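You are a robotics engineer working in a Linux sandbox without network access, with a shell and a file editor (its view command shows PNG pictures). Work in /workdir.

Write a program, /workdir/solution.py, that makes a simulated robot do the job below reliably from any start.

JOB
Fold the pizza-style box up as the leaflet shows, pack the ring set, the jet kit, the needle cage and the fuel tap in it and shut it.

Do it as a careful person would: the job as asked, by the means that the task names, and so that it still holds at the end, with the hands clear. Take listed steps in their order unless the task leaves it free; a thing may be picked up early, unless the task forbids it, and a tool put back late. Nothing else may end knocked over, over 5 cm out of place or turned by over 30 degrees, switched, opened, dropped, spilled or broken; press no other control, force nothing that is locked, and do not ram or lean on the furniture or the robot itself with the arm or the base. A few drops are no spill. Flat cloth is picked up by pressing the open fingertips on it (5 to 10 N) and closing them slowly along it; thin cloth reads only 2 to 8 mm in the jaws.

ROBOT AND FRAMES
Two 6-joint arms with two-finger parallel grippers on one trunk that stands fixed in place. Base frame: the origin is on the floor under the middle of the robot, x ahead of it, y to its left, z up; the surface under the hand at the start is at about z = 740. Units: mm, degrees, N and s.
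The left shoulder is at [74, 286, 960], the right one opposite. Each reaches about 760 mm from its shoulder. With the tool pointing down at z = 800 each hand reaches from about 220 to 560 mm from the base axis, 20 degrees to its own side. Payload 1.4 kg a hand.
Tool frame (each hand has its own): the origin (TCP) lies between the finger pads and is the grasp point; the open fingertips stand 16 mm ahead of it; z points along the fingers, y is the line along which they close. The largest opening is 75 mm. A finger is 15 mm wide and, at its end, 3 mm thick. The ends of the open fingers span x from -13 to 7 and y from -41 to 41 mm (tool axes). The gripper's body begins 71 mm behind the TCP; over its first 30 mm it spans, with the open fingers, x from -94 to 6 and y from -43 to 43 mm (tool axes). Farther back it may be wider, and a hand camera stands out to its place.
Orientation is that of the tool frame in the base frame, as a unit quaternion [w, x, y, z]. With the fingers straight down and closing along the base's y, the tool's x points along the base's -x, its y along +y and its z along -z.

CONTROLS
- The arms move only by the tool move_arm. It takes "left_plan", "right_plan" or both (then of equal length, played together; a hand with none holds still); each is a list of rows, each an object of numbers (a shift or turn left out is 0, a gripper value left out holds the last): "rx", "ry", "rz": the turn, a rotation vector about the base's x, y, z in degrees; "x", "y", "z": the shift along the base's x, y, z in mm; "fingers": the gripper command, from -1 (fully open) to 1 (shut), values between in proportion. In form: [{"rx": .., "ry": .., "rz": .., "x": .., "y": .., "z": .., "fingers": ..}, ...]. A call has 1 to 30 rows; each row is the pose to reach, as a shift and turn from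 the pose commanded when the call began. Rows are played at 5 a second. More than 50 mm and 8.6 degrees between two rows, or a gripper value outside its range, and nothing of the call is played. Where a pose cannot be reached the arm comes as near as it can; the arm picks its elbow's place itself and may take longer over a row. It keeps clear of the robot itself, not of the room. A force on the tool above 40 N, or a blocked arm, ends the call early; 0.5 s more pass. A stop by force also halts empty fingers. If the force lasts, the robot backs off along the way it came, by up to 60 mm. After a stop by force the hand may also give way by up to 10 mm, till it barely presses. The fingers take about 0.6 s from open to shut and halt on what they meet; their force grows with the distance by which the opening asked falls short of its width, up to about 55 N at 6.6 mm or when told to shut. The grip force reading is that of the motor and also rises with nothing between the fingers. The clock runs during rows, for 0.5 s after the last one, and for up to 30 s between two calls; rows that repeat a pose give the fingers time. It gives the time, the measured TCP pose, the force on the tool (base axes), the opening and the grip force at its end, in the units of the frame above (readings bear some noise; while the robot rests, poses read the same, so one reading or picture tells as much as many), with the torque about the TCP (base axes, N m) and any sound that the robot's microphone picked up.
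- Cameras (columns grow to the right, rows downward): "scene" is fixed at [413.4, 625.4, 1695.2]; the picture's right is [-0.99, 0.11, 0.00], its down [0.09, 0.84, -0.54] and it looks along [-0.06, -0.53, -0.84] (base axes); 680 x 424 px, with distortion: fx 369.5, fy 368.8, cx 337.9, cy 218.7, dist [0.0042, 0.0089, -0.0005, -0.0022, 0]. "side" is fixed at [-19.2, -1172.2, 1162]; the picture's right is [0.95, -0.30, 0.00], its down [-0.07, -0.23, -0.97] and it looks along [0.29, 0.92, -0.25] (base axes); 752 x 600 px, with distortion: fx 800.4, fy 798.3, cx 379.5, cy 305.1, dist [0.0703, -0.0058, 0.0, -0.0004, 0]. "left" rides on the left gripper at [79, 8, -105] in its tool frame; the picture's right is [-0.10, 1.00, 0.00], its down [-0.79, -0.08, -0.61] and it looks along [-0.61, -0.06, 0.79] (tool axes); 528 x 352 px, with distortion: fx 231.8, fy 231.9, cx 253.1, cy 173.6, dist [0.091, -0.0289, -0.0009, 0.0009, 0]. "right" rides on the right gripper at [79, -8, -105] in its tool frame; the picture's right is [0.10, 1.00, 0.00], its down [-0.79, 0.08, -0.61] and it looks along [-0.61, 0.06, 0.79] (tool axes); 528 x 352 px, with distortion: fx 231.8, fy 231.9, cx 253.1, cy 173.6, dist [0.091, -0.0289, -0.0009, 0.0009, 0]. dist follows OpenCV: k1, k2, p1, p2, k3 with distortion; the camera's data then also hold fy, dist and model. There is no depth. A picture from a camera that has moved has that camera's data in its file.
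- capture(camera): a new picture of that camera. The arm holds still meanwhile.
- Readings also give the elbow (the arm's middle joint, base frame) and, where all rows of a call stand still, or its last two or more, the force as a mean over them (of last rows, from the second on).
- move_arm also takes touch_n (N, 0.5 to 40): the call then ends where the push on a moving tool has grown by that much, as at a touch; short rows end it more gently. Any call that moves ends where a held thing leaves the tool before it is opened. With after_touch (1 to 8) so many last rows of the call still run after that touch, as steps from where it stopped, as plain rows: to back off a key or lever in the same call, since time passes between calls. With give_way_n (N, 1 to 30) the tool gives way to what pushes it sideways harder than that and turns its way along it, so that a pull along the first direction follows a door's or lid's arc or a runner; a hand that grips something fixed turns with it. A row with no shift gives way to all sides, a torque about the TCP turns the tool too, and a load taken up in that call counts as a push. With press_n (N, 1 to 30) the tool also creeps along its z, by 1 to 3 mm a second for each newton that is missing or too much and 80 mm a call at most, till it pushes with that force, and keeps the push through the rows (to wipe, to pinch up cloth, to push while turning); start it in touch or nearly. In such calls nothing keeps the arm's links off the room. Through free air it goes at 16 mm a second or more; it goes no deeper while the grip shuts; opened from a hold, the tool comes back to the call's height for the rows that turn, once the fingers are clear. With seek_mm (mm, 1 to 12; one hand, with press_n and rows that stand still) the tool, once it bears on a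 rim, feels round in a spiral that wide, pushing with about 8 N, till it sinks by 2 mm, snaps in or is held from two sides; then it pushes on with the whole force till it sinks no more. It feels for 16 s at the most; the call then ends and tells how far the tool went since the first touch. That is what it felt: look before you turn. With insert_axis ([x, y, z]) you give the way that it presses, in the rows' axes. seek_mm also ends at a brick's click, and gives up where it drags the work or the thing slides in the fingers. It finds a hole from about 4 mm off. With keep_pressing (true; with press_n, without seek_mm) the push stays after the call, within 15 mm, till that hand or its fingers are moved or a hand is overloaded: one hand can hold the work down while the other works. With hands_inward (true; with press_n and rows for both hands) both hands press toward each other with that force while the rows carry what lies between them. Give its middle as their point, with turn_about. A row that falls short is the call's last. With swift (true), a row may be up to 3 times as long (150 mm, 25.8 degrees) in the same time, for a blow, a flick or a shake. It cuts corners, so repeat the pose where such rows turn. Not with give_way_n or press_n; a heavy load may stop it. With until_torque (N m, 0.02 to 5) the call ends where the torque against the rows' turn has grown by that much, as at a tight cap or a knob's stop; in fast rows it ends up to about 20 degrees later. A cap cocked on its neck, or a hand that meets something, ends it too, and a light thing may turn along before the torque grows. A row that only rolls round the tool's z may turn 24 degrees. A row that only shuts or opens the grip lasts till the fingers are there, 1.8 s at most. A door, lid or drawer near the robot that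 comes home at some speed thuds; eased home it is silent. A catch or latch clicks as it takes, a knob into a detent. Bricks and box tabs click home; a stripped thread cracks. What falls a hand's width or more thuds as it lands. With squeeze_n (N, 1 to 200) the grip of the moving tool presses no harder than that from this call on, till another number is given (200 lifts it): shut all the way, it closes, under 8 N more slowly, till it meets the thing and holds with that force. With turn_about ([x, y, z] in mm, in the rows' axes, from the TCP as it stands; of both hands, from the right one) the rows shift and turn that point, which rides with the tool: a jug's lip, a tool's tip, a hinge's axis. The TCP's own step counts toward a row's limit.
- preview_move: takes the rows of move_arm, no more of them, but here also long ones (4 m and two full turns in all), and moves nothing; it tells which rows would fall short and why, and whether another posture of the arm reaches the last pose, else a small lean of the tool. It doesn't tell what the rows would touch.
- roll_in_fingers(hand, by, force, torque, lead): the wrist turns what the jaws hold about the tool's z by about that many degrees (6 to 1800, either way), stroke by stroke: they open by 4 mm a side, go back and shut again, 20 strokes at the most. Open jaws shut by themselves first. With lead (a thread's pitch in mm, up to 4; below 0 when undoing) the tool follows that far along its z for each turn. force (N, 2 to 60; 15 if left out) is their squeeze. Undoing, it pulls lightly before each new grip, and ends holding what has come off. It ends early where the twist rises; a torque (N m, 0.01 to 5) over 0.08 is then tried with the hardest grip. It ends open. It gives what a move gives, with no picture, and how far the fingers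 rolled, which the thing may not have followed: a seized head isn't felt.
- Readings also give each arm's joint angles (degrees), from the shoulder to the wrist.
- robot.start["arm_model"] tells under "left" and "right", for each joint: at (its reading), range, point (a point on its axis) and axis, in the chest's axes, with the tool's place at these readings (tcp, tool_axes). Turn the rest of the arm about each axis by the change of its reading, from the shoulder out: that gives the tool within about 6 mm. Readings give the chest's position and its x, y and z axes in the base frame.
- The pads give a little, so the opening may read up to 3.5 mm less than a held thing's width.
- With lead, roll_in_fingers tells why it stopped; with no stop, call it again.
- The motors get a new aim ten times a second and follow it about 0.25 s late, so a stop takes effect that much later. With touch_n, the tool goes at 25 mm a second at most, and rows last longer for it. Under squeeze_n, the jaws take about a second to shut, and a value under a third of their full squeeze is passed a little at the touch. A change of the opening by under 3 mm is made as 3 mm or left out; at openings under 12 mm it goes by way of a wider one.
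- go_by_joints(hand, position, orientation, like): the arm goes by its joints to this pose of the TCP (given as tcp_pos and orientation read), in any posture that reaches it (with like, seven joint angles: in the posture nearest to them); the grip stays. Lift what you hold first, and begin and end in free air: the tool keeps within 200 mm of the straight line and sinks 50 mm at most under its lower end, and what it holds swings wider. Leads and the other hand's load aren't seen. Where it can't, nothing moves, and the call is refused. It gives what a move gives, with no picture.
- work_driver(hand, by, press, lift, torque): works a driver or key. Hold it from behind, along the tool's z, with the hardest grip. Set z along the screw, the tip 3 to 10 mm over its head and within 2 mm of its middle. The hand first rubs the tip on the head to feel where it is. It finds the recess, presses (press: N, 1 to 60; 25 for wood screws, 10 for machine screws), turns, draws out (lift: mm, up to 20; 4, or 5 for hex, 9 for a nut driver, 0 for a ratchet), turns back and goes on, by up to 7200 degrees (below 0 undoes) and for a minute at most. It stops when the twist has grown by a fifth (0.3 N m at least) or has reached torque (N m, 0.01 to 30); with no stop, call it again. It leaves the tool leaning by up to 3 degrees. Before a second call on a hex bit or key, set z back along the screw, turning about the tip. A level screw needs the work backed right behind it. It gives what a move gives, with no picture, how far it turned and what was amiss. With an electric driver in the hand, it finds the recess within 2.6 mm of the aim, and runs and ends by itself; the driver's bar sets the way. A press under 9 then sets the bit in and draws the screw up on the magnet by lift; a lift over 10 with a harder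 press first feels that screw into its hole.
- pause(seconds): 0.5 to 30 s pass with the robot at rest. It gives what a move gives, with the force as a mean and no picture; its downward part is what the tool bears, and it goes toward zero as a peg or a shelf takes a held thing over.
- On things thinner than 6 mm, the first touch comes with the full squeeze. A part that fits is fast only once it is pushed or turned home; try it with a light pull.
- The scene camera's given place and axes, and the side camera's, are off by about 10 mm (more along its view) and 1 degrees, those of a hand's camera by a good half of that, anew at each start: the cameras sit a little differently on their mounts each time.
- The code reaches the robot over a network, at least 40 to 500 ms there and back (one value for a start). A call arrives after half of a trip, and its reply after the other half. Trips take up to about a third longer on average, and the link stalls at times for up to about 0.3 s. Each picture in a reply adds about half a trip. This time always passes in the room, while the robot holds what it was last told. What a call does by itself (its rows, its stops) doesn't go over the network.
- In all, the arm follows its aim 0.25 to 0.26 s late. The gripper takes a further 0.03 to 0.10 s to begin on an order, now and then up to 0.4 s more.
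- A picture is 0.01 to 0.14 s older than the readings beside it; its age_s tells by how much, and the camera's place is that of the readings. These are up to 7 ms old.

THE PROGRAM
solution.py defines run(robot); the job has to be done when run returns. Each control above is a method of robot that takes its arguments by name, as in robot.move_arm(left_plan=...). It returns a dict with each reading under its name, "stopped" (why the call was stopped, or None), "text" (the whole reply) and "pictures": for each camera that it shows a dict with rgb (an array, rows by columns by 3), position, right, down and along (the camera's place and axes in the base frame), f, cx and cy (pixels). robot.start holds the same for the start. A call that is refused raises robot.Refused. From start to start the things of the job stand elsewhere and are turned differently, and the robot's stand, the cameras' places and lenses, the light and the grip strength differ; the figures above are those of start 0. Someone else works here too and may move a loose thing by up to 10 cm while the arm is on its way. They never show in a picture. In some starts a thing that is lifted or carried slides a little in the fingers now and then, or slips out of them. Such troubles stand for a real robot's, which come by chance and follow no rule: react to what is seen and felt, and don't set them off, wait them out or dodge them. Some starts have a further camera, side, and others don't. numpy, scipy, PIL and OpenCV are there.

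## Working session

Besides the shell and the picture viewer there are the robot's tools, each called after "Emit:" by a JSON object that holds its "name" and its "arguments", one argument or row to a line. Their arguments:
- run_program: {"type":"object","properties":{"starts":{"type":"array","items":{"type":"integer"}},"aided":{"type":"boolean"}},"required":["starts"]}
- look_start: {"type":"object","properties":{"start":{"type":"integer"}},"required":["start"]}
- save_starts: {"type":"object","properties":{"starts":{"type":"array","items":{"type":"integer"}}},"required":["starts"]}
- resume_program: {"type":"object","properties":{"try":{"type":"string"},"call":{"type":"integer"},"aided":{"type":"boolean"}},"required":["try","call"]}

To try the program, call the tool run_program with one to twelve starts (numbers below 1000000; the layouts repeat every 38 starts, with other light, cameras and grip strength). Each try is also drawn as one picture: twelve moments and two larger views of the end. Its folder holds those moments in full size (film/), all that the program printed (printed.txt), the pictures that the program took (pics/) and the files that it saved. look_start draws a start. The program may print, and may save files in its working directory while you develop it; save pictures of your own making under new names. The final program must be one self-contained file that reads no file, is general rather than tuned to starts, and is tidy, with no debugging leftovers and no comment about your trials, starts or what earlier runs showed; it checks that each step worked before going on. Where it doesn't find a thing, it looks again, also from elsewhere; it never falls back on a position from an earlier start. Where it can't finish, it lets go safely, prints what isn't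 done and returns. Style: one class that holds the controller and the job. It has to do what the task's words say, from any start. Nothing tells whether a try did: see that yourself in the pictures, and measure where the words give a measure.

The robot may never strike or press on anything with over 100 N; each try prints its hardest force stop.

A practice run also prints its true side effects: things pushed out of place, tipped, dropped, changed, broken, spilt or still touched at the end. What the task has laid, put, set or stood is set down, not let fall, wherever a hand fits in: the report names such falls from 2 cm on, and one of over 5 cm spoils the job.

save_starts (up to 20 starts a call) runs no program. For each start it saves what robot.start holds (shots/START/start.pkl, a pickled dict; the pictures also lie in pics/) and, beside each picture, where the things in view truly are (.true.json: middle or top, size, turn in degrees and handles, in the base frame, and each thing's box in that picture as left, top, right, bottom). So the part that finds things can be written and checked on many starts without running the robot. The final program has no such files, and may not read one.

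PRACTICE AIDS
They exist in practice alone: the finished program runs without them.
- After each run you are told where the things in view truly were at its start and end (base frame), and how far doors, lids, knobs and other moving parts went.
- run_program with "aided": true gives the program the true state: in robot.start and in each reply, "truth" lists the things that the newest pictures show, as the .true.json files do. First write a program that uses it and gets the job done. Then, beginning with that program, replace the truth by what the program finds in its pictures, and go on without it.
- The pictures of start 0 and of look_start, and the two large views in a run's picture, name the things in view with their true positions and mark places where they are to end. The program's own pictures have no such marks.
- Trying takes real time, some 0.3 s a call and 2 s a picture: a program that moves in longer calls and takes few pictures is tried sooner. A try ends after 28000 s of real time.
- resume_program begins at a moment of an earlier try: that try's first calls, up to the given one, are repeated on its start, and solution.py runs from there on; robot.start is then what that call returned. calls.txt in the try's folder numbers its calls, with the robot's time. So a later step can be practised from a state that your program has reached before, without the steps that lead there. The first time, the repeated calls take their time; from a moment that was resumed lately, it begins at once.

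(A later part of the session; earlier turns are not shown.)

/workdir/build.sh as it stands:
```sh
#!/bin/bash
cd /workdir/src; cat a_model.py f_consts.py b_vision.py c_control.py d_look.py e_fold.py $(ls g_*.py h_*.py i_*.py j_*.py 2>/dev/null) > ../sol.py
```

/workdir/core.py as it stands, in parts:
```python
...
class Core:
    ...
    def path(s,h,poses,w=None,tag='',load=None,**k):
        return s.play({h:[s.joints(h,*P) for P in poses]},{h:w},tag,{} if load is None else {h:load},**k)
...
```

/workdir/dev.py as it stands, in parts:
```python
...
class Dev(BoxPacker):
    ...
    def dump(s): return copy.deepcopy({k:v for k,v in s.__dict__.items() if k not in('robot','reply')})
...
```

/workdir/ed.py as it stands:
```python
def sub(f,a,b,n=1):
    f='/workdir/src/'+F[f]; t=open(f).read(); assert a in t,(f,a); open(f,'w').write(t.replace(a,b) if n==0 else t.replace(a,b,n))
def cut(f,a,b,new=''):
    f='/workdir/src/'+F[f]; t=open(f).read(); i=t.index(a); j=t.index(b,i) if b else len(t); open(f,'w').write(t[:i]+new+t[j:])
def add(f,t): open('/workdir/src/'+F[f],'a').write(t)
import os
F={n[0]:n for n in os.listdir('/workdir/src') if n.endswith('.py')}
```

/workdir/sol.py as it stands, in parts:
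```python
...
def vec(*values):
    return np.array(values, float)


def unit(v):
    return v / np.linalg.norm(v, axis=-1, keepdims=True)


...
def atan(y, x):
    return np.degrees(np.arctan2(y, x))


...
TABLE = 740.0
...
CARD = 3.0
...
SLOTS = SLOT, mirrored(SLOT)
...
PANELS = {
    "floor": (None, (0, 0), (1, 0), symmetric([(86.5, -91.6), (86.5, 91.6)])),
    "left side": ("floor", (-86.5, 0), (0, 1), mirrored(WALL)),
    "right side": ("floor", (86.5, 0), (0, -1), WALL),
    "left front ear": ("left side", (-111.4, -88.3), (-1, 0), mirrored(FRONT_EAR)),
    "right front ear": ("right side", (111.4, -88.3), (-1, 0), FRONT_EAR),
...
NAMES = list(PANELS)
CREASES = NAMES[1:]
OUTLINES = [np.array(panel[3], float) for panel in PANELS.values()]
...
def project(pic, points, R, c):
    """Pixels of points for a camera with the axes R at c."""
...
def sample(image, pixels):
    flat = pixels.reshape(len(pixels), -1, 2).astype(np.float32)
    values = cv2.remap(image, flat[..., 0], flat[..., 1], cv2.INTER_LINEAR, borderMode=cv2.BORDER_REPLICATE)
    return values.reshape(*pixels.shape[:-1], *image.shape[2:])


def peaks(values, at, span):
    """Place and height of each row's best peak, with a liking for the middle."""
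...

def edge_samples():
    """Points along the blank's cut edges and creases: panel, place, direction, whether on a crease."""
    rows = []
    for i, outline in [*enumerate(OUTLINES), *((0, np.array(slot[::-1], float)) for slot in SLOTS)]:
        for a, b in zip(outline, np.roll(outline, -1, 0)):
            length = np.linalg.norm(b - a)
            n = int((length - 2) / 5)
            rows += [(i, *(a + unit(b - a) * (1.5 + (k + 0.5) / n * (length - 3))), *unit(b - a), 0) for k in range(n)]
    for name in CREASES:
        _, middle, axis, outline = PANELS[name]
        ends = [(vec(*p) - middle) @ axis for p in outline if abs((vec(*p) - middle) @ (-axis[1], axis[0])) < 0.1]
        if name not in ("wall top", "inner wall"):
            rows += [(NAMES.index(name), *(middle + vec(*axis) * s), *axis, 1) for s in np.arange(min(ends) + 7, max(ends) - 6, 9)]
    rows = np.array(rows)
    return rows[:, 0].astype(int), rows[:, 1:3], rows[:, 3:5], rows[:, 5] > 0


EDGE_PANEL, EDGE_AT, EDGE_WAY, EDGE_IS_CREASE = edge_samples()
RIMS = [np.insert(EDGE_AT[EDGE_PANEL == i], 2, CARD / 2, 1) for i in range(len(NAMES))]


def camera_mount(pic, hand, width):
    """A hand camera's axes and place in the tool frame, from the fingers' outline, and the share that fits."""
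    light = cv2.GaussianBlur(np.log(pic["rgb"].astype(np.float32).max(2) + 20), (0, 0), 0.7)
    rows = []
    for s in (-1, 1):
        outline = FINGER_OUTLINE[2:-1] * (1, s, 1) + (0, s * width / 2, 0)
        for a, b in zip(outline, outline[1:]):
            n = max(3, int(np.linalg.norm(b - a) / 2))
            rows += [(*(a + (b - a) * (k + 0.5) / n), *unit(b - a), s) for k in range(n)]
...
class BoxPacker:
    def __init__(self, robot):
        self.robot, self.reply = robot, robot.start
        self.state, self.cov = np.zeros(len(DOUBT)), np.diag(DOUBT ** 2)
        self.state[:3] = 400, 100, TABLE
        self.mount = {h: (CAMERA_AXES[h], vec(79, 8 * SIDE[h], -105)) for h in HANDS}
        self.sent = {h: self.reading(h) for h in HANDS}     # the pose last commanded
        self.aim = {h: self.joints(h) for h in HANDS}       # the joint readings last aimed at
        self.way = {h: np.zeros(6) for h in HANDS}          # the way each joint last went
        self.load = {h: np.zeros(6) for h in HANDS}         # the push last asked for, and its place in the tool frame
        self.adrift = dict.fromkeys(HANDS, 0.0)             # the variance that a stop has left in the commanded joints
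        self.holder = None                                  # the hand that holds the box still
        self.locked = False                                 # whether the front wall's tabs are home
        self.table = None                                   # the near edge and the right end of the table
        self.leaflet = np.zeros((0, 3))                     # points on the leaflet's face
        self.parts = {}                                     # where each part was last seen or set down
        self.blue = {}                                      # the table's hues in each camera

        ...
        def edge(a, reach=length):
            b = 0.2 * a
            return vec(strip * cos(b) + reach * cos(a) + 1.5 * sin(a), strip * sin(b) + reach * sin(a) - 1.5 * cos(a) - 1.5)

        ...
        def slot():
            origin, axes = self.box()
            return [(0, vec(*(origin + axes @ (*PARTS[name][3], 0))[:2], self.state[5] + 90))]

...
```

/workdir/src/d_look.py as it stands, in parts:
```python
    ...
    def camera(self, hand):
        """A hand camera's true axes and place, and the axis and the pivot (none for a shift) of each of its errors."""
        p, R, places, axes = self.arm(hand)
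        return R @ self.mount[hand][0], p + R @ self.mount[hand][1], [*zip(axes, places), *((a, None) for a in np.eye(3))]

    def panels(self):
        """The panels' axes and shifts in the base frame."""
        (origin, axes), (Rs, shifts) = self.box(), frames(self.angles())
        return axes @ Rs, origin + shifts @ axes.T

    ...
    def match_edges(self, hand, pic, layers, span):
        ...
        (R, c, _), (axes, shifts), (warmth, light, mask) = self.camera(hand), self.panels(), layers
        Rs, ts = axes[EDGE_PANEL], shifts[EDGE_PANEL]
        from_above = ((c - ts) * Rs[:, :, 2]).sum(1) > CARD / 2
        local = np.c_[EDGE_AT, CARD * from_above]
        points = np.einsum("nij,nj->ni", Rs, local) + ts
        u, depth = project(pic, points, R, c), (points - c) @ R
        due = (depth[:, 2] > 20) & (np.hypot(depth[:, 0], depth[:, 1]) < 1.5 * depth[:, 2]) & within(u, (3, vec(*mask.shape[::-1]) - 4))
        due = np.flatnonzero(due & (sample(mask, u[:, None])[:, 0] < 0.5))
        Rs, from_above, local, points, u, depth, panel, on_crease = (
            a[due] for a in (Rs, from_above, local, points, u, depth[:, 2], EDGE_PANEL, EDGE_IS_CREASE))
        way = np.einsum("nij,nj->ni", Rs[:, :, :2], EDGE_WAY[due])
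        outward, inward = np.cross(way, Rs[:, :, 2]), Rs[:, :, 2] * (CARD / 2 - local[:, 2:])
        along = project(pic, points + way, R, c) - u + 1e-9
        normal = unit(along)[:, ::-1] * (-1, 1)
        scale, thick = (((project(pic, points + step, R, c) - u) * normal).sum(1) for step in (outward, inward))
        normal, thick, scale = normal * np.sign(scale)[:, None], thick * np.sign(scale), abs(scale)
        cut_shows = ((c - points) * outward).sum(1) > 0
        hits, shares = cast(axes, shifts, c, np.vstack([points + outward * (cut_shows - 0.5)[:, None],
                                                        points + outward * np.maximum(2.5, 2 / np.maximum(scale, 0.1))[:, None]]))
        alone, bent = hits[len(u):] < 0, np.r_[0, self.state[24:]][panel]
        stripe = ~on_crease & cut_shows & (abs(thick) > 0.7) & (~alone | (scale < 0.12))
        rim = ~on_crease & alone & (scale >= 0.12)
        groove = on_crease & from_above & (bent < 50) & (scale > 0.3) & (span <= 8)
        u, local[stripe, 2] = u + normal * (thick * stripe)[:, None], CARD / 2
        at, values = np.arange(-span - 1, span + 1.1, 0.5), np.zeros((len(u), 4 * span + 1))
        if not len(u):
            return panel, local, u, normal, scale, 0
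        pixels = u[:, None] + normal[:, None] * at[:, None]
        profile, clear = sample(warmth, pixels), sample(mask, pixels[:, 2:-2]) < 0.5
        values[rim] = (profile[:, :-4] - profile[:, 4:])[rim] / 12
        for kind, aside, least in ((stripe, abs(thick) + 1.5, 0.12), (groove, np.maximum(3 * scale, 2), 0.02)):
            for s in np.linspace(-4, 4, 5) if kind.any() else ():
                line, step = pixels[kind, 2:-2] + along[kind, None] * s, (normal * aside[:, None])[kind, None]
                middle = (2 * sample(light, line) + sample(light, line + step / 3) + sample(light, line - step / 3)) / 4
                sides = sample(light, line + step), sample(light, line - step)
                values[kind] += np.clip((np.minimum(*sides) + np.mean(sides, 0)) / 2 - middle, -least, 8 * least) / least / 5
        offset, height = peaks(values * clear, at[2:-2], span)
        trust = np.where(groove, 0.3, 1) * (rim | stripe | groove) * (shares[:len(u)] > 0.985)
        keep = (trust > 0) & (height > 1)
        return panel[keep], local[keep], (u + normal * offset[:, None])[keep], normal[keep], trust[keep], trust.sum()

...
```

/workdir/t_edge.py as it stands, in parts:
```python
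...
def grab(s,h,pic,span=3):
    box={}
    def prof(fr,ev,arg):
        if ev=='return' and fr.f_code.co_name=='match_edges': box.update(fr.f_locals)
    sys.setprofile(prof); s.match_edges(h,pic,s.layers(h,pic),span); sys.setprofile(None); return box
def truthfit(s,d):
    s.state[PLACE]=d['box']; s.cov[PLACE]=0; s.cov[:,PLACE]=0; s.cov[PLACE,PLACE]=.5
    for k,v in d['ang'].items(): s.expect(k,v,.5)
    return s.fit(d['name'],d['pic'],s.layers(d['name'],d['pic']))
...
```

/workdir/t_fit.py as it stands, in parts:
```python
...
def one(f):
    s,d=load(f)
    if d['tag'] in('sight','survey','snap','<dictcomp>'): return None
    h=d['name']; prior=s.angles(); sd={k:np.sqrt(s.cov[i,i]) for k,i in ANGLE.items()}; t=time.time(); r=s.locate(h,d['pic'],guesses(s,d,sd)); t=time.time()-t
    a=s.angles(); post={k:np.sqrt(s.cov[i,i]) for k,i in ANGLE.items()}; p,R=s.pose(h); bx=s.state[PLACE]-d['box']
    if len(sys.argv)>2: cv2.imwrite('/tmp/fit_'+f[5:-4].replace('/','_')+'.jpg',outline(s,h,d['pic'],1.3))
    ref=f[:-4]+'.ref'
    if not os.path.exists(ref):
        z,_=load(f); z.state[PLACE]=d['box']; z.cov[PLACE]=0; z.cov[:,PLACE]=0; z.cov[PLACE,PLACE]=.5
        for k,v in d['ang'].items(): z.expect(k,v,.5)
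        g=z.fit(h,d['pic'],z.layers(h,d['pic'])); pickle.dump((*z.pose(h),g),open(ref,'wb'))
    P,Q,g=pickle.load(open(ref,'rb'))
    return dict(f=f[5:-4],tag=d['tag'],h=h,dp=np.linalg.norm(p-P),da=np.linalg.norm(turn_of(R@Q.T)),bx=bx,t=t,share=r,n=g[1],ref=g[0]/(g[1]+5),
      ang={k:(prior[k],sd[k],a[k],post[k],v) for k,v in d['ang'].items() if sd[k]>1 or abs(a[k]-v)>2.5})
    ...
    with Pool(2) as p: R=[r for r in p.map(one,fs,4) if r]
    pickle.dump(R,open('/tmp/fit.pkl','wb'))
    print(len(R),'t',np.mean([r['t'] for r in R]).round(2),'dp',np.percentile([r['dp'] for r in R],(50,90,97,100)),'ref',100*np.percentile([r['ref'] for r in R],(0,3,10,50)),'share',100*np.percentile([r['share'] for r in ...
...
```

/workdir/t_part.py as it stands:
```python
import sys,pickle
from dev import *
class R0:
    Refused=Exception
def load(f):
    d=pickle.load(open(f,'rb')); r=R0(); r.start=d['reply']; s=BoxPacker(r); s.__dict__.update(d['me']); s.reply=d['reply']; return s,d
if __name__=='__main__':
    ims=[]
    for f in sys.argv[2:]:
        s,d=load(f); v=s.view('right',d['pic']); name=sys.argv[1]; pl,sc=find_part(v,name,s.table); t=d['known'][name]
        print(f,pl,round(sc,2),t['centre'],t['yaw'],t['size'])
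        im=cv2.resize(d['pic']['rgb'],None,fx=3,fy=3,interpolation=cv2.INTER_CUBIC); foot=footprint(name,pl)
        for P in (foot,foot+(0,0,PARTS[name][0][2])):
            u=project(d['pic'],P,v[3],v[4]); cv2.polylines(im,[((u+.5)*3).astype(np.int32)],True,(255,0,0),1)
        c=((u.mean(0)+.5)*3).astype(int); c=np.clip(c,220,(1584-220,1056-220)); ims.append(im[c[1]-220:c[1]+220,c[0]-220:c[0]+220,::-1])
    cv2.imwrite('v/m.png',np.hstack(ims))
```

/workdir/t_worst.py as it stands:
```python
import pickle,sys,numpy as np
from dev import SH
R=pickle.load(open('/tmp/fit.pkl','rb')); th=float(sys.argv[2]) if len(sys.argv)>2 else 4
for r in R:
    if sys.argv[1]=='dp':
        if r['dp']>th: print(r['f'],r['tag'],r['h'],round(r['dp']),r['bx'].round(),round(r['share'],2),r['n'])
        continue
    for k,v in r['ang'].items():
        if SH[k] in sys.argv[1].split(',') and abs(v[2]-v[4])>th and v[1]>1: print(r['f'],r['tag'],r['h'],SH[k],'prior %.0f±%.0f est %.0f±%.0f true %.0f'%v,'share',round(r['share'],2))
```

View /workdir/v/m.png

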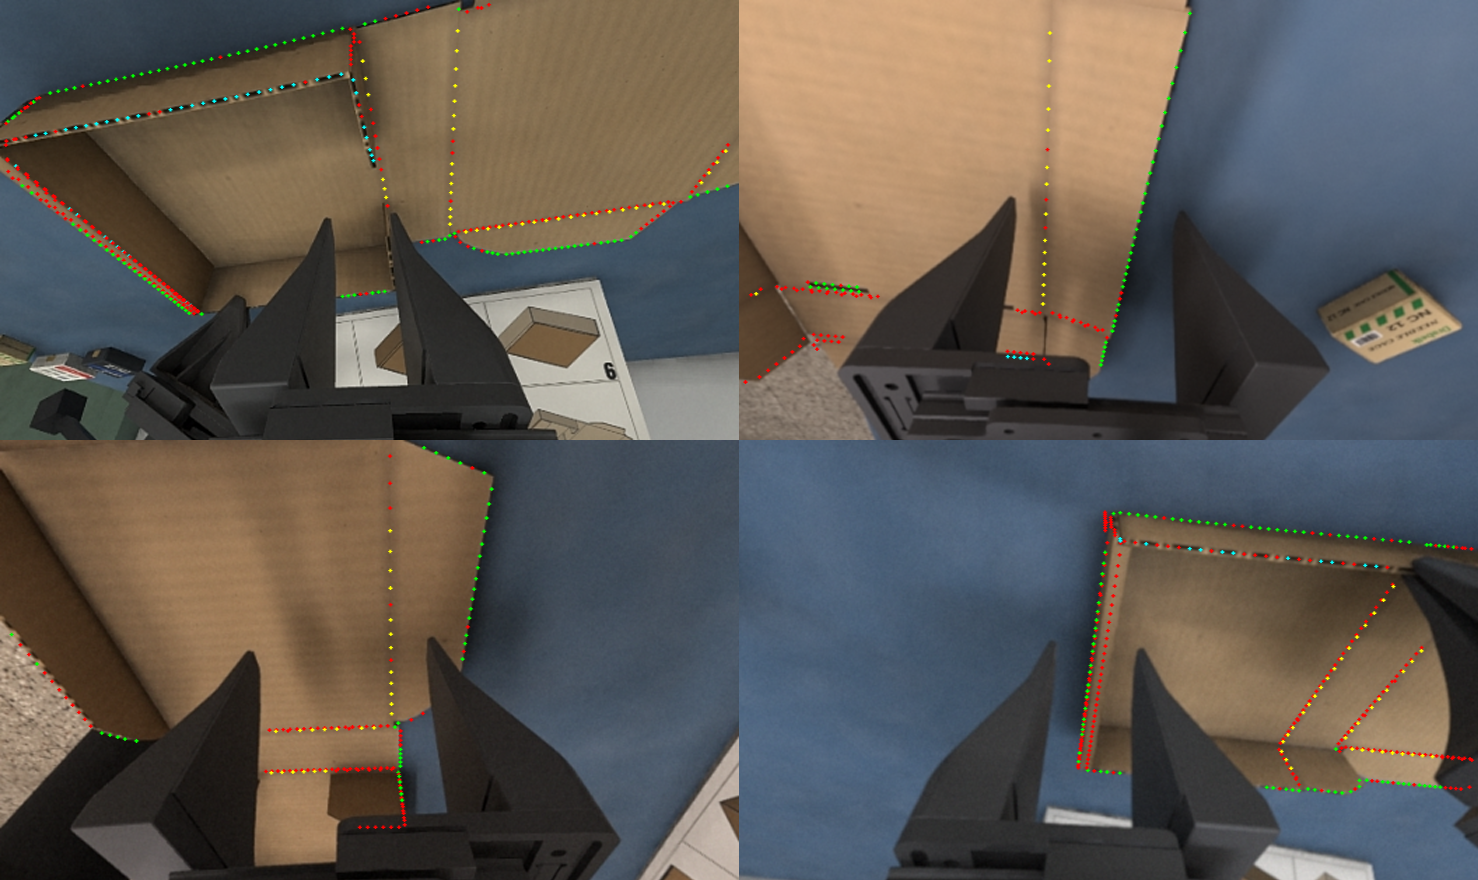

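```bash
cd /workdir; cat > /tmp/e1.py <<'E'
from ed import *
cut('b','def edge_samples():','def camera_mount(','''def edge_samples():
    """Points along the panels' outlines and the creases: panel, place, direction and kind."""
    rows, lines = [], []
    for name in CREASES:
        _, middle, axis, outline = PANELS[name]
        ends = [(vec(*p) - middle) @ axis for p in outline if abs((vec(*p) - middle) @ (-axis[1], axis[0])) < 0.1]
        lines.append(middle + np.outer(np.arange(min(ends), max(ends)), axis))
        if name not in ("wall top", "inner wall"):
            rows += [(NAMES.index(name), *p, *axis, GROOVE) for p in lines[-1][7:-6:9]]
    for i, outline in [*enumerate(OUTLINES), *((0, np.array(slot[::-1], float)) for slot in SLOTS)]:
        for a, b in zip(outline, np.roll(outline, -1, 0)):
            length = np.linalg.norm(b - a)
            n = int((length - 2) / 5)
            for p in (a + unit(b - a) * (1.5 + (k + 0.5) / n * (length - 3)) for k in range(n)):
                rows.append((i, *p, *unit(b - a), FOLD if cdist([p], np.vstack(lines)).min() < 1 else CUT))
    rows = np.array(rows)
    return rows[:, 0].astype(int), rows[:, 1:3], rows[:, 3:5], rows[:, 5]


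CUT, FOLD, GROOVE = range(3)
EDGE_PANEL, EDGE_AT, EDGE_WAY, EDGE_KIND = edge_samples()
RIMS = [np.insert(EDGE_AT[EDGE_PANEL == i], 2, CARD / 2, 1) for i in range(len(NAMES))]


''')
sub('d',"""        Rs, from_above, local, points, u, depth, panel, on_crease = (
            a[due] for a in (Rs, from_above, local, points, u, depth[:, 2], EDGE_PANEL, EDGE_IS_CREASE))
""","""        Rs, from_above, local, points, u, panel, kind = (a[due] for a in (Rs, from_above, local, points, u, EDGE_PANEL, EDGE_KIND))
""")
sub('d',"stripe = ~on_crease & cut_shows & (abs(thick) > 0.7) & (~alone | (scale < 0.12))","stripe = (kind == CUT) & cut_shows & (abs(thick) > 0.9) & (~alone | (scale < 0.2)) & (points[:, 2] > TABLE + 8)")
sub('d',"rim = ~on_crease & alone & (scale >= 0.12)","rim = (kind != GROOVE) & alone & (scale >= 0.2)")
sub('d',"groove = on_crease & from_above","groove = (kind == GROOVE) & from_above")
sub('d',"""        profile, clear = sample(warmth, pixels), sample(mask, pixels[:, 2:-2]) < 0.5
""","""        profile = sum(sample(warmth, pixels + along[:, None] * s) for s in (-2, 0, 2)) / 3
""")
sub('d',"for kind, aside, least in","for these, aside, least in")
sub('d',"if kind.any() else ():\n                line, step = pixels[kind, 2:-2] + along[kind, None] * s, (normal * aside[:, None])[kind, None]","if these.any() else ():\n                line, step = pixels[these, 2:-2] + along[these, None] * s, (normal * aside[:, None])[these, None]")
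sub('d',"values[kind] +=","values[these] +=")
sub('d',"peaks(values * clear,","peaks(values * (sample(mask, pixels[:, 2:-2]) < 0.5),")
sub('d',"""(shares[:len(u)] > 0.985)
        keep = (trust > 0) & (height > 1)
""","""(shares[:len(u)] > 0.985) * np.minimum(np.linalg.norm(along, axis=1) + 0.2, 1)
        keep = (trust > 0) & (height > 1)
        ground = c + (points - c) * ((TABLE - c[2]) / np.minimum(points[:, 2:] - c[2], -1))
        trust[rim & ~keep & (ground[:, :2] < self.table).any(1)] = 0
""")
sub('c',"self.table = None                                   #","self.table = vec(150, -600)                         #")
E
python3 /tmp/e1.py; ./build.sh; python3 t_edge.py t 065_start5/look252 065_start2/look086 065_start1/look332 065_start0/look183;  rm runs/065*/*.ref; time OMP_NUM_THREADS=1 python3 t_fit.py '065_start*/look*' | grep -v False
```

```text
065_start5/look252 [144.3 207.9] {'rim': (119, 152, np.float64(-0.1)), 'stripe': (31, 46, np.float64(-0.2)), 'groove': (40, 53, np.float64(0.5))}
065_start2/look086 [58. 65.] {'rim': (53, 57, np.float64(-0.1)), 'stripe': (0, 0, 0), 'groove': (19, 32, np.float64(-0.1))}
065_start1/look332 [43.5 60.5] {'rim': (39, 51, np.float64(-0.1)), 'stripe': (0, 0, 0), 'groove': (27, 38, np.float64(0.3))}
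065_start0/look183 [ 79.2 133.4] {'rim': (70, 109, np.float64(-0.1)), 'stripe': (15, 31, np.float64(-0.6)), 'groove': (39, 45, np.float64(-0.2))}
492 t 0.53 dp [ 0.7  3.6 11.3 73.8] ref [21.4 37.  44.8 64. ] share [11.3 38.3 47.4 67.4]
fold_flat FL True 18 bias -0.9 err [1.2 2.5 3.7] prior [-8.3  0.2  3.9] sd [1.5 2.4] n>4 0
fold_flat IW True 12 bias -3.9 err [3.9 7.1 7.4] prior [-12.   -4.9   0.1] sd [6.9 7.7] n>4 6
fold_flat S True 79 bias -0.1 err [ 1.3  3.9 30.9] prior [-11.4   2.1  28.1] sd [ 1.4 11.6] n>4 8
fold_flat W True 49 bias -2.9 err [ 3.   4.9 48.6] prior [-18.    2.3  57.5] sd [1.1 5.5] n>4 14
fold_flat WT True 12 bias 3.3 err [3.3 6.6 6.8] prior [1.7 3.5 6.1] sd [6.1 6.6] n>4 5
raise_front FW True 6 bias 3.0 err [3.7 4.2 4.4] prior [3.5 4.1 4.9] sd [4.8 6.9] n>4 2
raise_front IW True 6 bias 0.1 err [0.4 3.8 7.1] prior [-0.3  0.4  1.9] sd [11.1 12. ] n>4 1
raise_front WT True 6 bias 2.4 err [2.4 3.2 3.7] prior [1.7 2.5 2.8] sd [5.8 6. ] n>4 0
roll_over FE True 26 bias 0.0 err [ 0.7  9.8 17.5] prior [-17.5  -9.6   5.6] sd [12. 12.] n>4 9
roll_over FW True 13 bias -0.7 err [ 1.3  3.9 36. ] prior [-36.8   1.2  12. ] sd [1.7 2.1] n>4 2
roll_over IW True 13 bias 9.1 err [ 9.1 29.1 56.9] prior [-39.2   0.8  15.2] sd [ 7.9 12. ] n>4 7
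roll_over S True 16 bias -1.6 err [ 1.7  8.4 14.5] prior [-2.  -2.   3.5] sd [0.6 2.1] n>4 2
roll_over WT True 13 bias 1.6 err [ 8.8 22.2 69.2] prior [-54.5 -23.8  10. ] sd [ 8.7 12. ] n>4 9
shut BW True 5 bias 3.6 err [3.6 8.  9.7] prior [0.7 0.7 0.8] sd [1.9 3.7] n>4 2
shut FL True 6 bias -0.5 err [ 0.5  7.5 14.2] prior [-0.8 -0.5 14.2] sd [5. 5.] n>4 1
shut LID True 6 bias -1.3 err [ 2.3 32.1 55.2] prior [-0.8 -0.6 55.2] sd [1.9 5. ] n>4 2
slide S True 31 bias -0.7 err [ 2.4  8.3 10.5] prior [-1.5 -0.1  0.8] sd [1.2 2.7] n>4 12
stand_lid LID True 6 bias 0.3 err [ 1.7 13.9 25.3] prior [-23.7   0.3   2.3] sd [4.5 4.7] n>4 1
turn_ear BE True 16 bias -0.3 err [ 0.3 64.  65.6] prior [ 0.9  4.7 18. ] sd [1.  1.4] n>4 3
turn_ear FE True 12 bias -1.8 err [ 2.4 71.9 74.1] prior [0.3 0.7 1.3] sd [0.8 3.6] n>4 4
turn_ear S True 28 bias -0.8 err [1.1 3.3 4.5] prior [-0.1  0.2  6.8] sd [0.8 1.4] n>4 2
real	2m23.748s
user	4m41.439s
sys	0m2.452s
```

```bash
cd /workdir; cat > t_edge2.py <<'E'
from t_edge import *
import glob,collections
from multiprocessing import Pool
def one(f):
    s,d=load(f)
    if d['tag'] in('sight','snap','<dictcomp>'): return []
    truthfit(s,d); B=grab(s,d['name'],d['pic'],6)
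    if 'keep' not in B: return []
    return [(B['due'][i],'R' if B['rim'][i] else 'S' if B['stripe'][i] else 'G',B['keep'][i],B['offset'][i],B['scale'][i],B['thick'][i],B['cut_shows'][i],B['from_above'][i],B['bent'][i]) for i in np.flatnonzero(B['trust']>0)]
with Pool(2) as p: R=sum(p.map(one,sorted(glob.glob('runs/065_start*/look*.pkl')),8),[])
pickle.dump(R,open('/tmp/edge.pkl','wb'))
G=collections.defaultdict(list)
for i,k,ok,off,sc,th,cs,fa,bent in R:
    w=EDGE_WAY[i].copy(); n=NAMES[EDGE_PANEL[i]]; at=EDGE_AT[i].copy()
    if n.startswith('left') or (at[0]<-1 and not n.startswith('right')): w[1]*=-1; at[0]*=-1
    G[(n.replace('left ','').replace('right ',''),k+str(int(EDGE_KIND[i])),int(atan(-w[0],w[1]).round()),'c' if cs and k=='R' else '','' if k=='G' else 'up' if bent>40 else 'flat')].append((ok,off,sc,th))
for k,v in sorted(G.items()):
    v=np.array(v,float); ok=v[:,0]>0; big=ok&(v[:,2]>.7)
    if len(v)>450: print(*k,'n',len(v),'hit%d'%(100*(ok&(abs(v[:,1])<1.5)).mean()),'found%d'%(100*ok.mean()),'px %.1f'%np.median(v[ok,1]),'mm %.1f'%(np.median(v[big,1]/v[big,2]) if big.any() else 0))
E
OMP_NUM_THREADS=1 python3 t_edge2.py
```

```text
multiprocessing.pool.RemoteTraceback: 
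"""
Traceback (most recent call last):
  File "/workdir/t_edge2.py", line 7, in one
    truthfit(s,d); B=grab(s,d['name'],d['pic'],6)
    ~~~~~~~~^^^^^
  File "/workdir/t_edge.py", line 11, in truthfit
    return s.fit(d['name'],d['pic'],s.layers(d['name'],d['pic']))
           ~~~~~^^^^^^^^^^^^^^^^^^^^^^^^^^^^^^^^^^^^^^^^^^^^^^^^^
  File "/workdir/sol.py", line 825, in fit
    panel, local, found, normal, trust, due = self.match_edges(hand, pic, layers, span)
                                              ~~~~~~~~~~~~~~~~^^^^^^^^^^^^^^^^^^^^^^^^^
  File "/workdir/sol.py", line 812, in match_edges
    trust[rim & ~keep & (ground[:, :2] < self.table).any(1)] = 0
                         ^^^^^^^^^^^^^^^^^^^^^^^^^^
TypeError: '<' not supported between instances of 'float' and 'NoneType'
"""

The above exception was the direct cause of the following exception:

Traceback (most recent call last):
  File "/workdir/t_edge2.py", line 10, in <module>
    with Pool(2) as p: R=sum(p.map(one,sorted(glob.glob('runs/065_start*/look*.pkl')),8),[])
                             ~~~~~^^^^^^^^^^^^^^^^^^^^^^^^^^^^^^^^^^^^^^^^^^^^^^^^^^^^^^
TypeError: '<' not supported between instances of 'float' and 'NoneType'
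```

```bash
cd /workdir; sed -i "s/s.reply=d\['reply'\]; return s,d/s.reply=d['reply']; s.table=vec(150,-600) if s.table is None else s.table; return s,d/" t_part.py; OMP_NUM_THREADS=1 python3 t_edge2.py
```

```text
back ear G2 -90   n 1091 hit77 found86 px 0.2 mm 0.2
back ear R0 0 c flat n 890 hit91 found92 px 0.3 mm 0.4
back ear R0 90  flat n 577 hit89 found93 px 0.4 mm 0.8
back ear R1 -90  up n 616 hit75 found80 px -0.1 mm -0.1
back wall G2 -90   n 4210 hit65 found82 px 0.4 mm 0.3
back wall R0 0  flat n 1208 hit51 found83 px -0.9 mm -1.1
back wall R0 0 c flat n 730 hit72 found87 px -0.5 mm -0.5
floor R0 -90  flat n 1180 hit97 found97 px -0.2 mm -0.2
floor R0 -90 c flat n 650 hit94 found95 px -0.2 mm -0.0
floor R0 90  flat n 621 hit97 found97 px -0.1 mm 0.0
floor R0 90 c flat n 1128 hit96 found97 px -0.1 mm -0.0
floor R1 0  flat n 545 hit42 found57 px 0.4 mm 0.4
floor R1 0 c flat n 606 hit58 found77 px 0.3 mm 0.4
front ear G2 90   n 905 hit64 found84 px 0.9 mm 1.3
front ear R0 -90  flat n 896 hit88 found91 px 0.3 mm 0.4
front ear R0 0  flat n 618 hit94 found95 px 0.1 mm 0.2
front ear R0 0 c flat n 729 hit69 found86 px 0.4 mm 0.4
front ear S0 0  up n 663 hit7 found25 px 0.1 mm 0.0
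front wall G2 90   n 2677 hit41 found73 px 0.3 mm -0.0
front wall R1 90  up n 1042 hit75 found77 px 0.0 mm -0.0
inner wall R0 -90  flat n 1416 hit93 found94 px 0.1 mm 0.1
inner wall R0 -90 c flat n 764 hit90 found90 px 0.0 mm 0.0
inner wall R0 -4  flat n 1209 hit90 found91 px -0.1 mm -0.1
inner wall R0 -4 c flat n 710 hit83 found90 px -0.1 mm -0.2
lid G2 -90   n 3038 hit66 found88 px 0.7 mm 1.4
lid R1 0  flat n 611 hit71 found81 px 0.1 mm 0.1
lid flap G2 -90   n 459 hit47 found80 px 1.1 mm 1.7
lid flap R0 17  flat n 900 hit91 found92 px -0.1 mm -0.3
lid flap R0 90 c up n 575 hit89 found91 px 0.1 mm 0.1
lid wing G2 -180   n 4560 hit76 found86 px 0.4 mm 0.4
lid wing R0 -30  flat n 532 hit89 found93 px -0.3 mm -0.3
lid wing R0 0  flat n 2979 hit92 found92 px 0.1 mm 0.1
lid wing R0 0 c flat n 1149 hit90 found92 px 0.2 mm 0.2
lid wing R0 0 c up n 1090 hit85 found89 px 0.2 mm 0.1
lid wing R0 68  flat n 886 hit89 found92 px 0.2 mm 0.2
side G2 -180   n 3928 hit74 found91 px -0.2 mm -0.3
side R0 0  flat n 3400 hit97 found97 px -0.1 mm -0.0
side R0 0 c flat n 2470 hit96 found96 px -0.1 mm -0.1
side R0 0 c up n 6871 hit84 found88 px 0.0 mm -0.0
side R1 -180  up n 1543 hit84 found91 px -0.2 mm 0.0
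side S0 0  up n 2775 hit47 found59 px -0.2 mm -0.3
wall top R1 90  up n 824 hit95 found96 px -0.0 mm 0.0
```

```bash
cd /workdir; python3 t_worst.py LBE,RBE,LFE,RFE 12 | cut -c9-; python3 t_worst.py LS,RS,LW,RW,FW 7 | cut -c9-;  python3 t_worst.py dp 9 | cut -c9-
```

```text
t1/look123 turn_ear right LFE prior 75±10 est 2±2 true 74 share 0.68
t1/look274 turn_ear left RBE prior 106±10 est 23±1 true 88 share 0.63
t2/look142 turn_ear right LFE prior 75±10 est 0±1 true 74 share 0.69
t2/look218 turn_ear left RBE prior 93±10 est 23±1 true 86 share 0.68
t4/look246 turn_ear left RBE prior 93±10 est 23±1 true 89 share 0.69
t5/look144 turn_ear right LFE prior 75±10 est 4±0 true 74 share 0.68
t8/look202 roll_over right LFE prior 80±12 est 74±2 true 90 share 0.64
t8/look240 roll_over right LFE prior 80±12 est 80±12 true 98 share 0.72
t0/look330 slide right LS prior 89±6 est 98±1 true 89 share 0.51
t1/look065 fold_flat right RS prior 23±12 est 12±4 true 0 share 0.72
t1/look167 roll_over right FW prior 53±12 est 87±2 true 51 share 0.72
t1/look187 roll_over right LS prior 90±12 est 78±1 true 92 share 0.71
t1/look203 roll_over right LS prior 90±12 est 77±1 true 92 share 0.76
t2/look039 fold_flat left LS prior 20±12 est -10±3 true 21 share 0.74
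t2/look204 slide left LS prior 91±6 est 100±3 true 91 share 0.69
t3/look069 fold_flat right RS prior 23±12 est 19±3 true 9 share 0.7
t4/look232 slide left LS prior 91±6 est 99±1 true 91 share 0.68
t4/look313 fold_flat left RW prior 40±12 est 80±1 true 32 share 0.31
t5/look070 fold_flat left RS prior 33±12 est 60±6 true 32 share 0.68
t8/look360 slide right LS prior 89±6 est 100±1 true 89 share 0.53
t0/look236 take_wall left 9 [  7. -12.  -1.] 0.52 126.17245512528172
t0/look330 slide right 10 [-5. -1.  0.] 0.51 160.434679514001
t0/look340 raise_lid left 12 [-7. 12.  1.] 0.43 140.25415525569713
t0/look345 stand_lid right 13 [-15.   0.   1.] 0.43 63.4
t0/look411 shut right 41 [29. 29.  0.] 0.46 183.3311609792794
t1/look138 fork_stroke right 16 [ -8. -15.   0.] 0.42 94.95927809950544
t1/look434 shut right 35 [ 4. 36.  1.] 0.54 177.33512478585976
t2/look164 raise_front right 17 [  8. -20.  -1.] 0.48 62.50633975288163
t2/look204 slide left 11 [-2.  5. -0.] 0.69 112.66558346441145
t2/look303 raise_lid left 10 [-14.  -2.  -0.] 0.46 126.41731005682756
t2/look317 carry right 15 [ 8. 14. -0.] 0.58 43.5
t2/look384 shut right 39 [17. 32.  1.] 0.5 186.40619428731415
t4/look147 raise_front right 11 [7. 8. 1.] 0.52 65.40927279367573
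t4/look313 fold_flat left 37 [35. 15.  0.] 0.31 87.92495712158875
t4/look316 take_wall left 11 [ -6. -13.   0.] 0.44 83.58029730562214
t4/look350 raise_lid left 20 [-20.  22.  -1.] 0.48 114.15549841630252
t4/look421 shut right 39 [28. 30. -0.] 0.53 193.5544723710288
t5/look070 fold_flat left 16 [16. -6.  0.] 0.68 54.4
t5/look174 fork_stroke right 9 [-3. 11.  1.] 0.38 122.63250996635252
t8/look370 raise_lid left 19 [-19.  22.  -0.] 0.38 123.21695747136764
t8/look441 shut right 74 [ 8. 73. -1.] 0.11 88.37844519023818
```

```bash
cd /workdir; python3 t_edge.py u 065_start1/look123 065_start2/look218 065_start4/look232 065_start4/look350 065_start4/look421 065_start2/look039
```

```text
065_start1/look123 0.68 {'rim': (75, 92, np.float64(-0.1)), 'stripe': (26, 46, np.float64(0.4)), 'groove': (28, 50, np.float64(-0.6))}
065_start2/look218 0.68 {'rim': (70, 89, np.float64(0.0)), 'stripe': (1, 9, np.float64(0.2)), 'groove': (35, 54, np.float64(0.5))}
065_start4/look232 0.68 {'rim': (39, 59, np.float64(-0.0)), 'stripe': (29, 42, np.float64(0.1)), 'groove': (0, 4, 0)}
065_start4/look350 0.48 {'rim': (71, 94, np.float64(0.0)), 'stripe': (2, 37, np.float64(-0.5)), 'groove': (0, 19, 0)}
065_start4/look421 0.53 {'rim': (136, 241, np.float64(-0.1)), 'stripe': (30, 54, np.float64(0.0)), 'groove': (0, 0, 0)}
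065_start2/look039 0.74 {'rim': (73, 90, np.float64(0.0)), 'stripe': (0, 0, 0), 'groove': (43, 62, np.float64(-0.1))}
```

View /workdir/v/m.png

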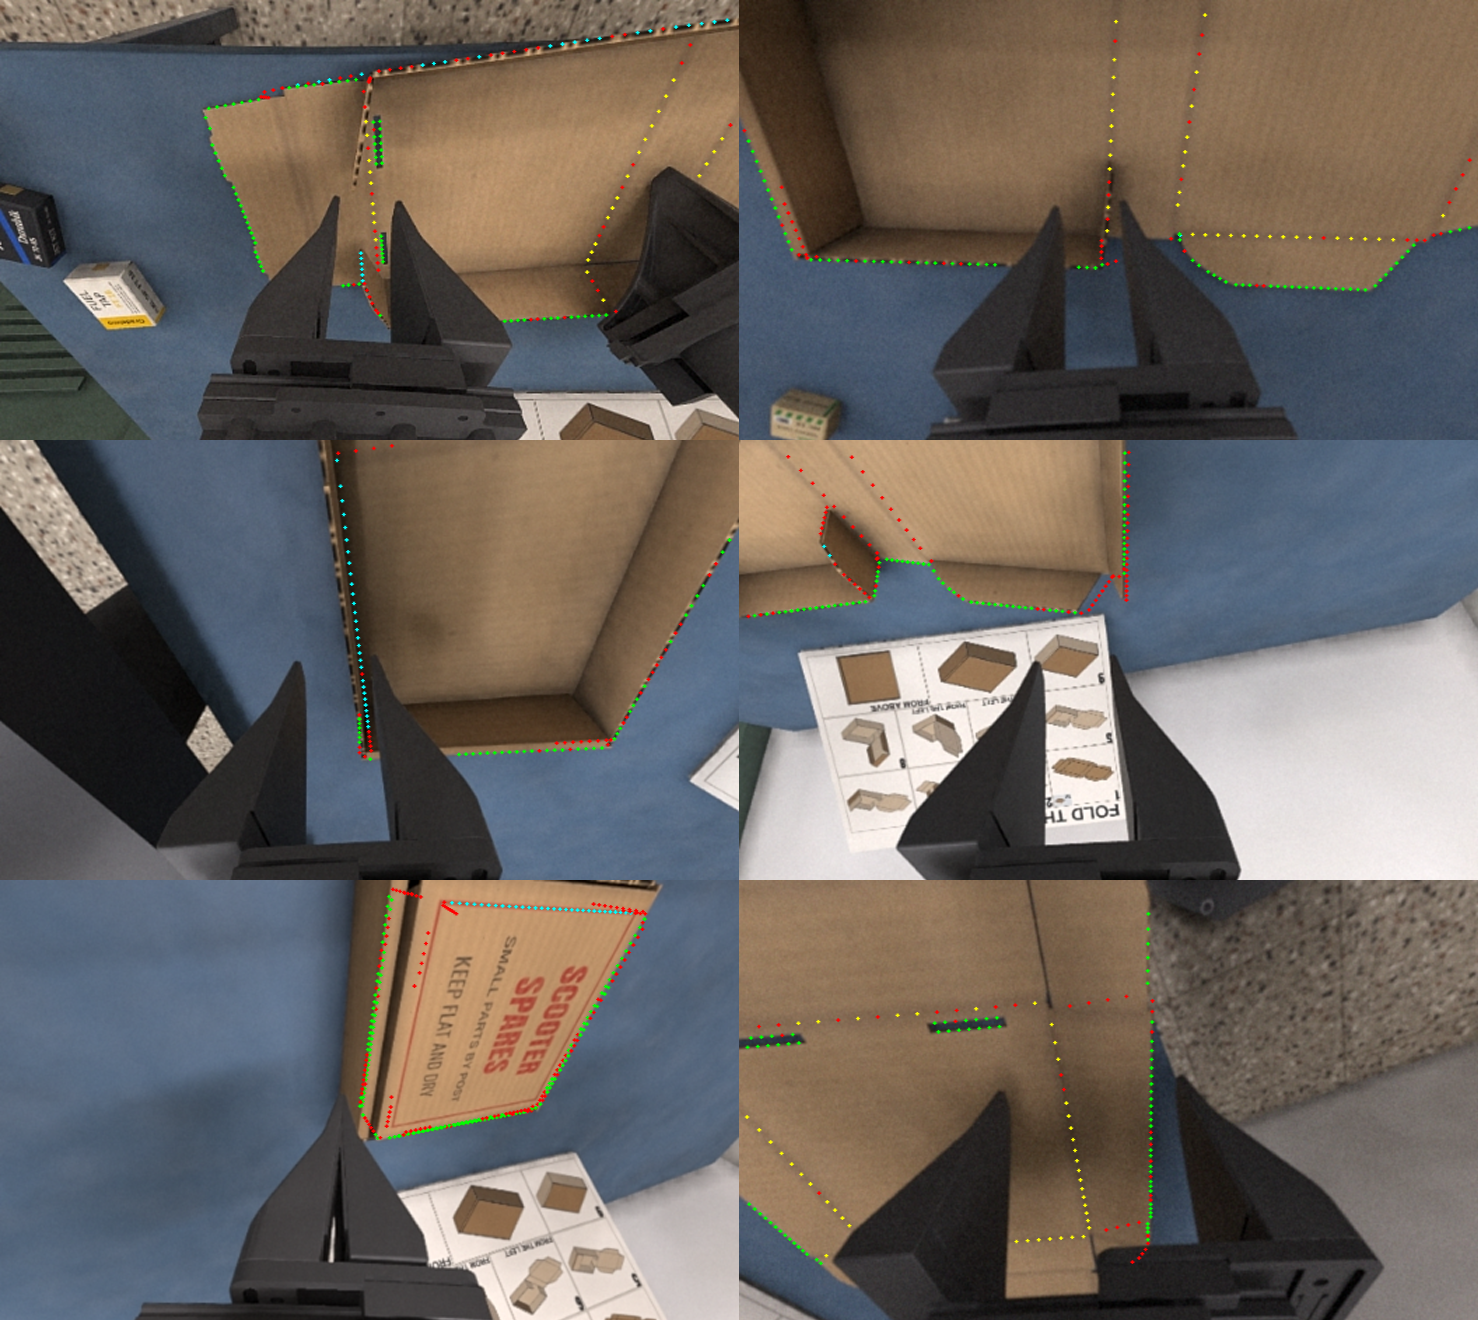

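```bash
cd /workdir; cat > t_edge3.py <<'E'
from t_edge import *
import glob,collections,os
from multiprocessing import Pool
AT=np.arange(-16,16.1,.5); SS=np.arange(-6,6.1,1.)
def one(f):
    s,d=load(f)
    if d['tag'] in('sight','snap','<dictcomp>'): return []
    truthfit(s,d); B=grab(s,d['name'],d['pic'],3)
    if 'keep' not in B: return []
    rgb=d['pic']['rgb'].astype(np.float32); L=np.log(cv2.GaussianBlur(rgb[...,0]+rgb[...,1],(0,0),.5)+10); out=[]
    for i in np.flatnonzero((B['trust']>0)&B['stripe']):
        P=B['u'][i]+B['normal'][i]*AT[None,:,None]+B['along'][i]*SS[:,None,None]
        out.append((sample(L,P),abs(B['thick'][i]),np.linalg.norm(B['along'][i]),NAMES[B['panel'][i]].replace('left ','').replace('right ','')+str(int(abs(EDGE_WAY[B['due'][i]][1])*2+.5))))
    return out
if not os.path.exists('/tmp/stripe.pkl'):
    with Pool(2) as p: pickle.dump(sum(p.map(one,sorted(glob.glob('runs/065_start*/look*.pkl')),8),[]),open('/tmp/stripe.pkl','wb'))
R=pickle.load(open('/tmp/stripe.pkl','rb')); X=np.array([r[0] for r in R]); th=np.array([r[1] for r in R]); nm=np.array([r[3] for r in R])
mid=np.arange(18,47); at=AT[mid]
def shift(d): return np.take_along_axis(X,np.clip(mid[None,None,:]+np.round(d*2).astype(int)[:,None,None],0,64).repeat(13,1),2)
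def ev(tag,V,thr):
    off,h=peaks(V,at,7); ok=h>thr; s=f'{tag:22s}'
    for n in ('side2','back ear2','front ear2','lid wing2','lid flap0'): m=nm==n; s+=f' | {n[:-1]} {100*(ok&(abs(off)<1.5))[m].mean():.0f}/{100*(ok&(abs(off)>=2.5))[m].mean():.0f}'
    print(s)
print(collections.Counter(nm).most_common(9),np.percentile(th,(10,50,90)))
C=X[:,:,mid]; rough=abs(C[:,2:]-C[:,:-2]).mean(1)
for a,b in ((1,1.5),(.8,1),(.7,.8)):
    d=a*th+b; A,Bb=shift(d),shift(-d); rid=np.minimum(A,Bb)-C; rm=((A+Bb)/2+np.minimum(A,Bb))/2-C
    ev(f'mean {a} {b}',np.clip(rm,-.12,1).mean(1),.12); ev(f'minpos {a} {b}',np.clip(rid,0,1).mean(1),.06)
    for w in (1,2): ev(f'min+{w}rough {a} {b}',np.clip(rid,0,1).mean(1)+w*rough,.06+w*.05)
ev('rough',rough,.06)
E
OMP_NUM_THREADS=1 python3 t_edge3.py
```

```text
[(np.str_('side2'), 2775), (np.str_('front ear2'), 948), (np.str_('back ear2'), 787), (np.str_('lid wing2'), 419), (np.str_('back ear0'), 307), (np.str_('inner wall0'), 280), (np.str_('lid flap0'), 234), (np.str_('front ear0'), 183), (np.str_('front wall2'), 159)] [1.1 1.8 2.7]
mean 1 1.5             | side 61/13 | back ear 58/4 | front ear 9/30 | lid wing 32/32 | lid flap 29/6
minpos 1 1.5           | side 67/13 | back ear 64/6 | front ear 9/18 | lid wing 26/30 | lid flap 27/9
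min+1rough 1 1.5       | side 75/9 | back ear 76/6 | front ear 17/14 | lid wing 22/38 | lid flap 28/10
min+2rough 1 1.5       | side 75/8 | back ear 78/5 | front ear 20/13 | lid wing 18/37 | lid flap 32/9
mean 0.8 1             | side 64/12 | back ear 60/2 | front ear 9/15 | lid wing 32/30 | lid flap 31/9
minpos 0.8 1           | side 69/12 | back ear 68/3 | front ear 10/15 | lid wing 22/41 | lid flap 30/9
min+1rough 0.8 1       | side 74/9 | back ear 79/4 | front ear 16/14 | lid wing 20/43 | lid flap 30/10
min+2rough 0.8 1       | side 74/9 | back ear 78/4 | front ear 18/14 | lid wing 15/41 | lid flap 27/10
mean 0.7 0.8           | side 62/11 | back ear 56/2 | front ear 10/9 | lid wing 25/25 | lid flap 29/8
minpos 0.7 0.8         | side 70/11 | back ear 67/2 | front ear 11/13 | lid wing 18/39 | lid flap 29/10
min+1rough 0.7 0.8     | side 74/9 | back ear 77/4 | front ear 17/13 | lid wing 15/43 | lid flap 29/11
min+2rough 0.7 0.8     | side 73/9 | back ear 78/4 | front ear 18/14 | lid wing 14/42 | lid flap 25/10
rough                  | side 69/9 | back ear 68/5 | front ear 22/13 | lid wing 12/37 | lid flap 12/10
```

```bash
cd /workdir; python3 - <<'E'
import pickle
from t_edge import *
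R=pickle.load(open('/tmp/fit.pkl','rb')); L=[(r['f'],k,v) for r in R for k,v in r['ang'].items() if 'wing' in k and v[1]>5 and v[4]>78]
ims=[]
for f,k,v in L[::2][:8]:
    s,d=load('runs/'+f+'.pkl'); truthfit(s,d); h=d['name']; Rc,c,_=s.camera(h); A,S=s.panels(); i=NAMES.index(k); sg=1 if 'right' in k else -1
    P=np.array([(sg*x,y,1.5) for x in (122.5,) for y in (190,215,240,265,288)])@A[i].T+S[i]; u=project(d['pic'],P,Rc,c); m=np.clip(u[2],(60,75),(468,277)).astype(int)
    im=cv2.resize(d['pic']['rgb'][m[1]-75:m[1]+75,m[0]-60:m[0]+60,::-1],None,fx=2.6,fy=2.6,interpolation=cv2.INTER_CUBIC)
    for p in u: cv2.circle(im,tuple(((p-m+(60.5,75.5))*2.6).astype(int)),1,(0,0,255),-1)
    cv2.putText(im,'%.0f(%.0f)'%(v[2],v[4]),(3,15),0,.6,(0,255,255),2); ims.append(im)
cv2.imwrite('v/m.png',np.vstack([np.hstack(ims[:4]),np.hstack(ims[4:])]))
E
```

```text
(no output)
```

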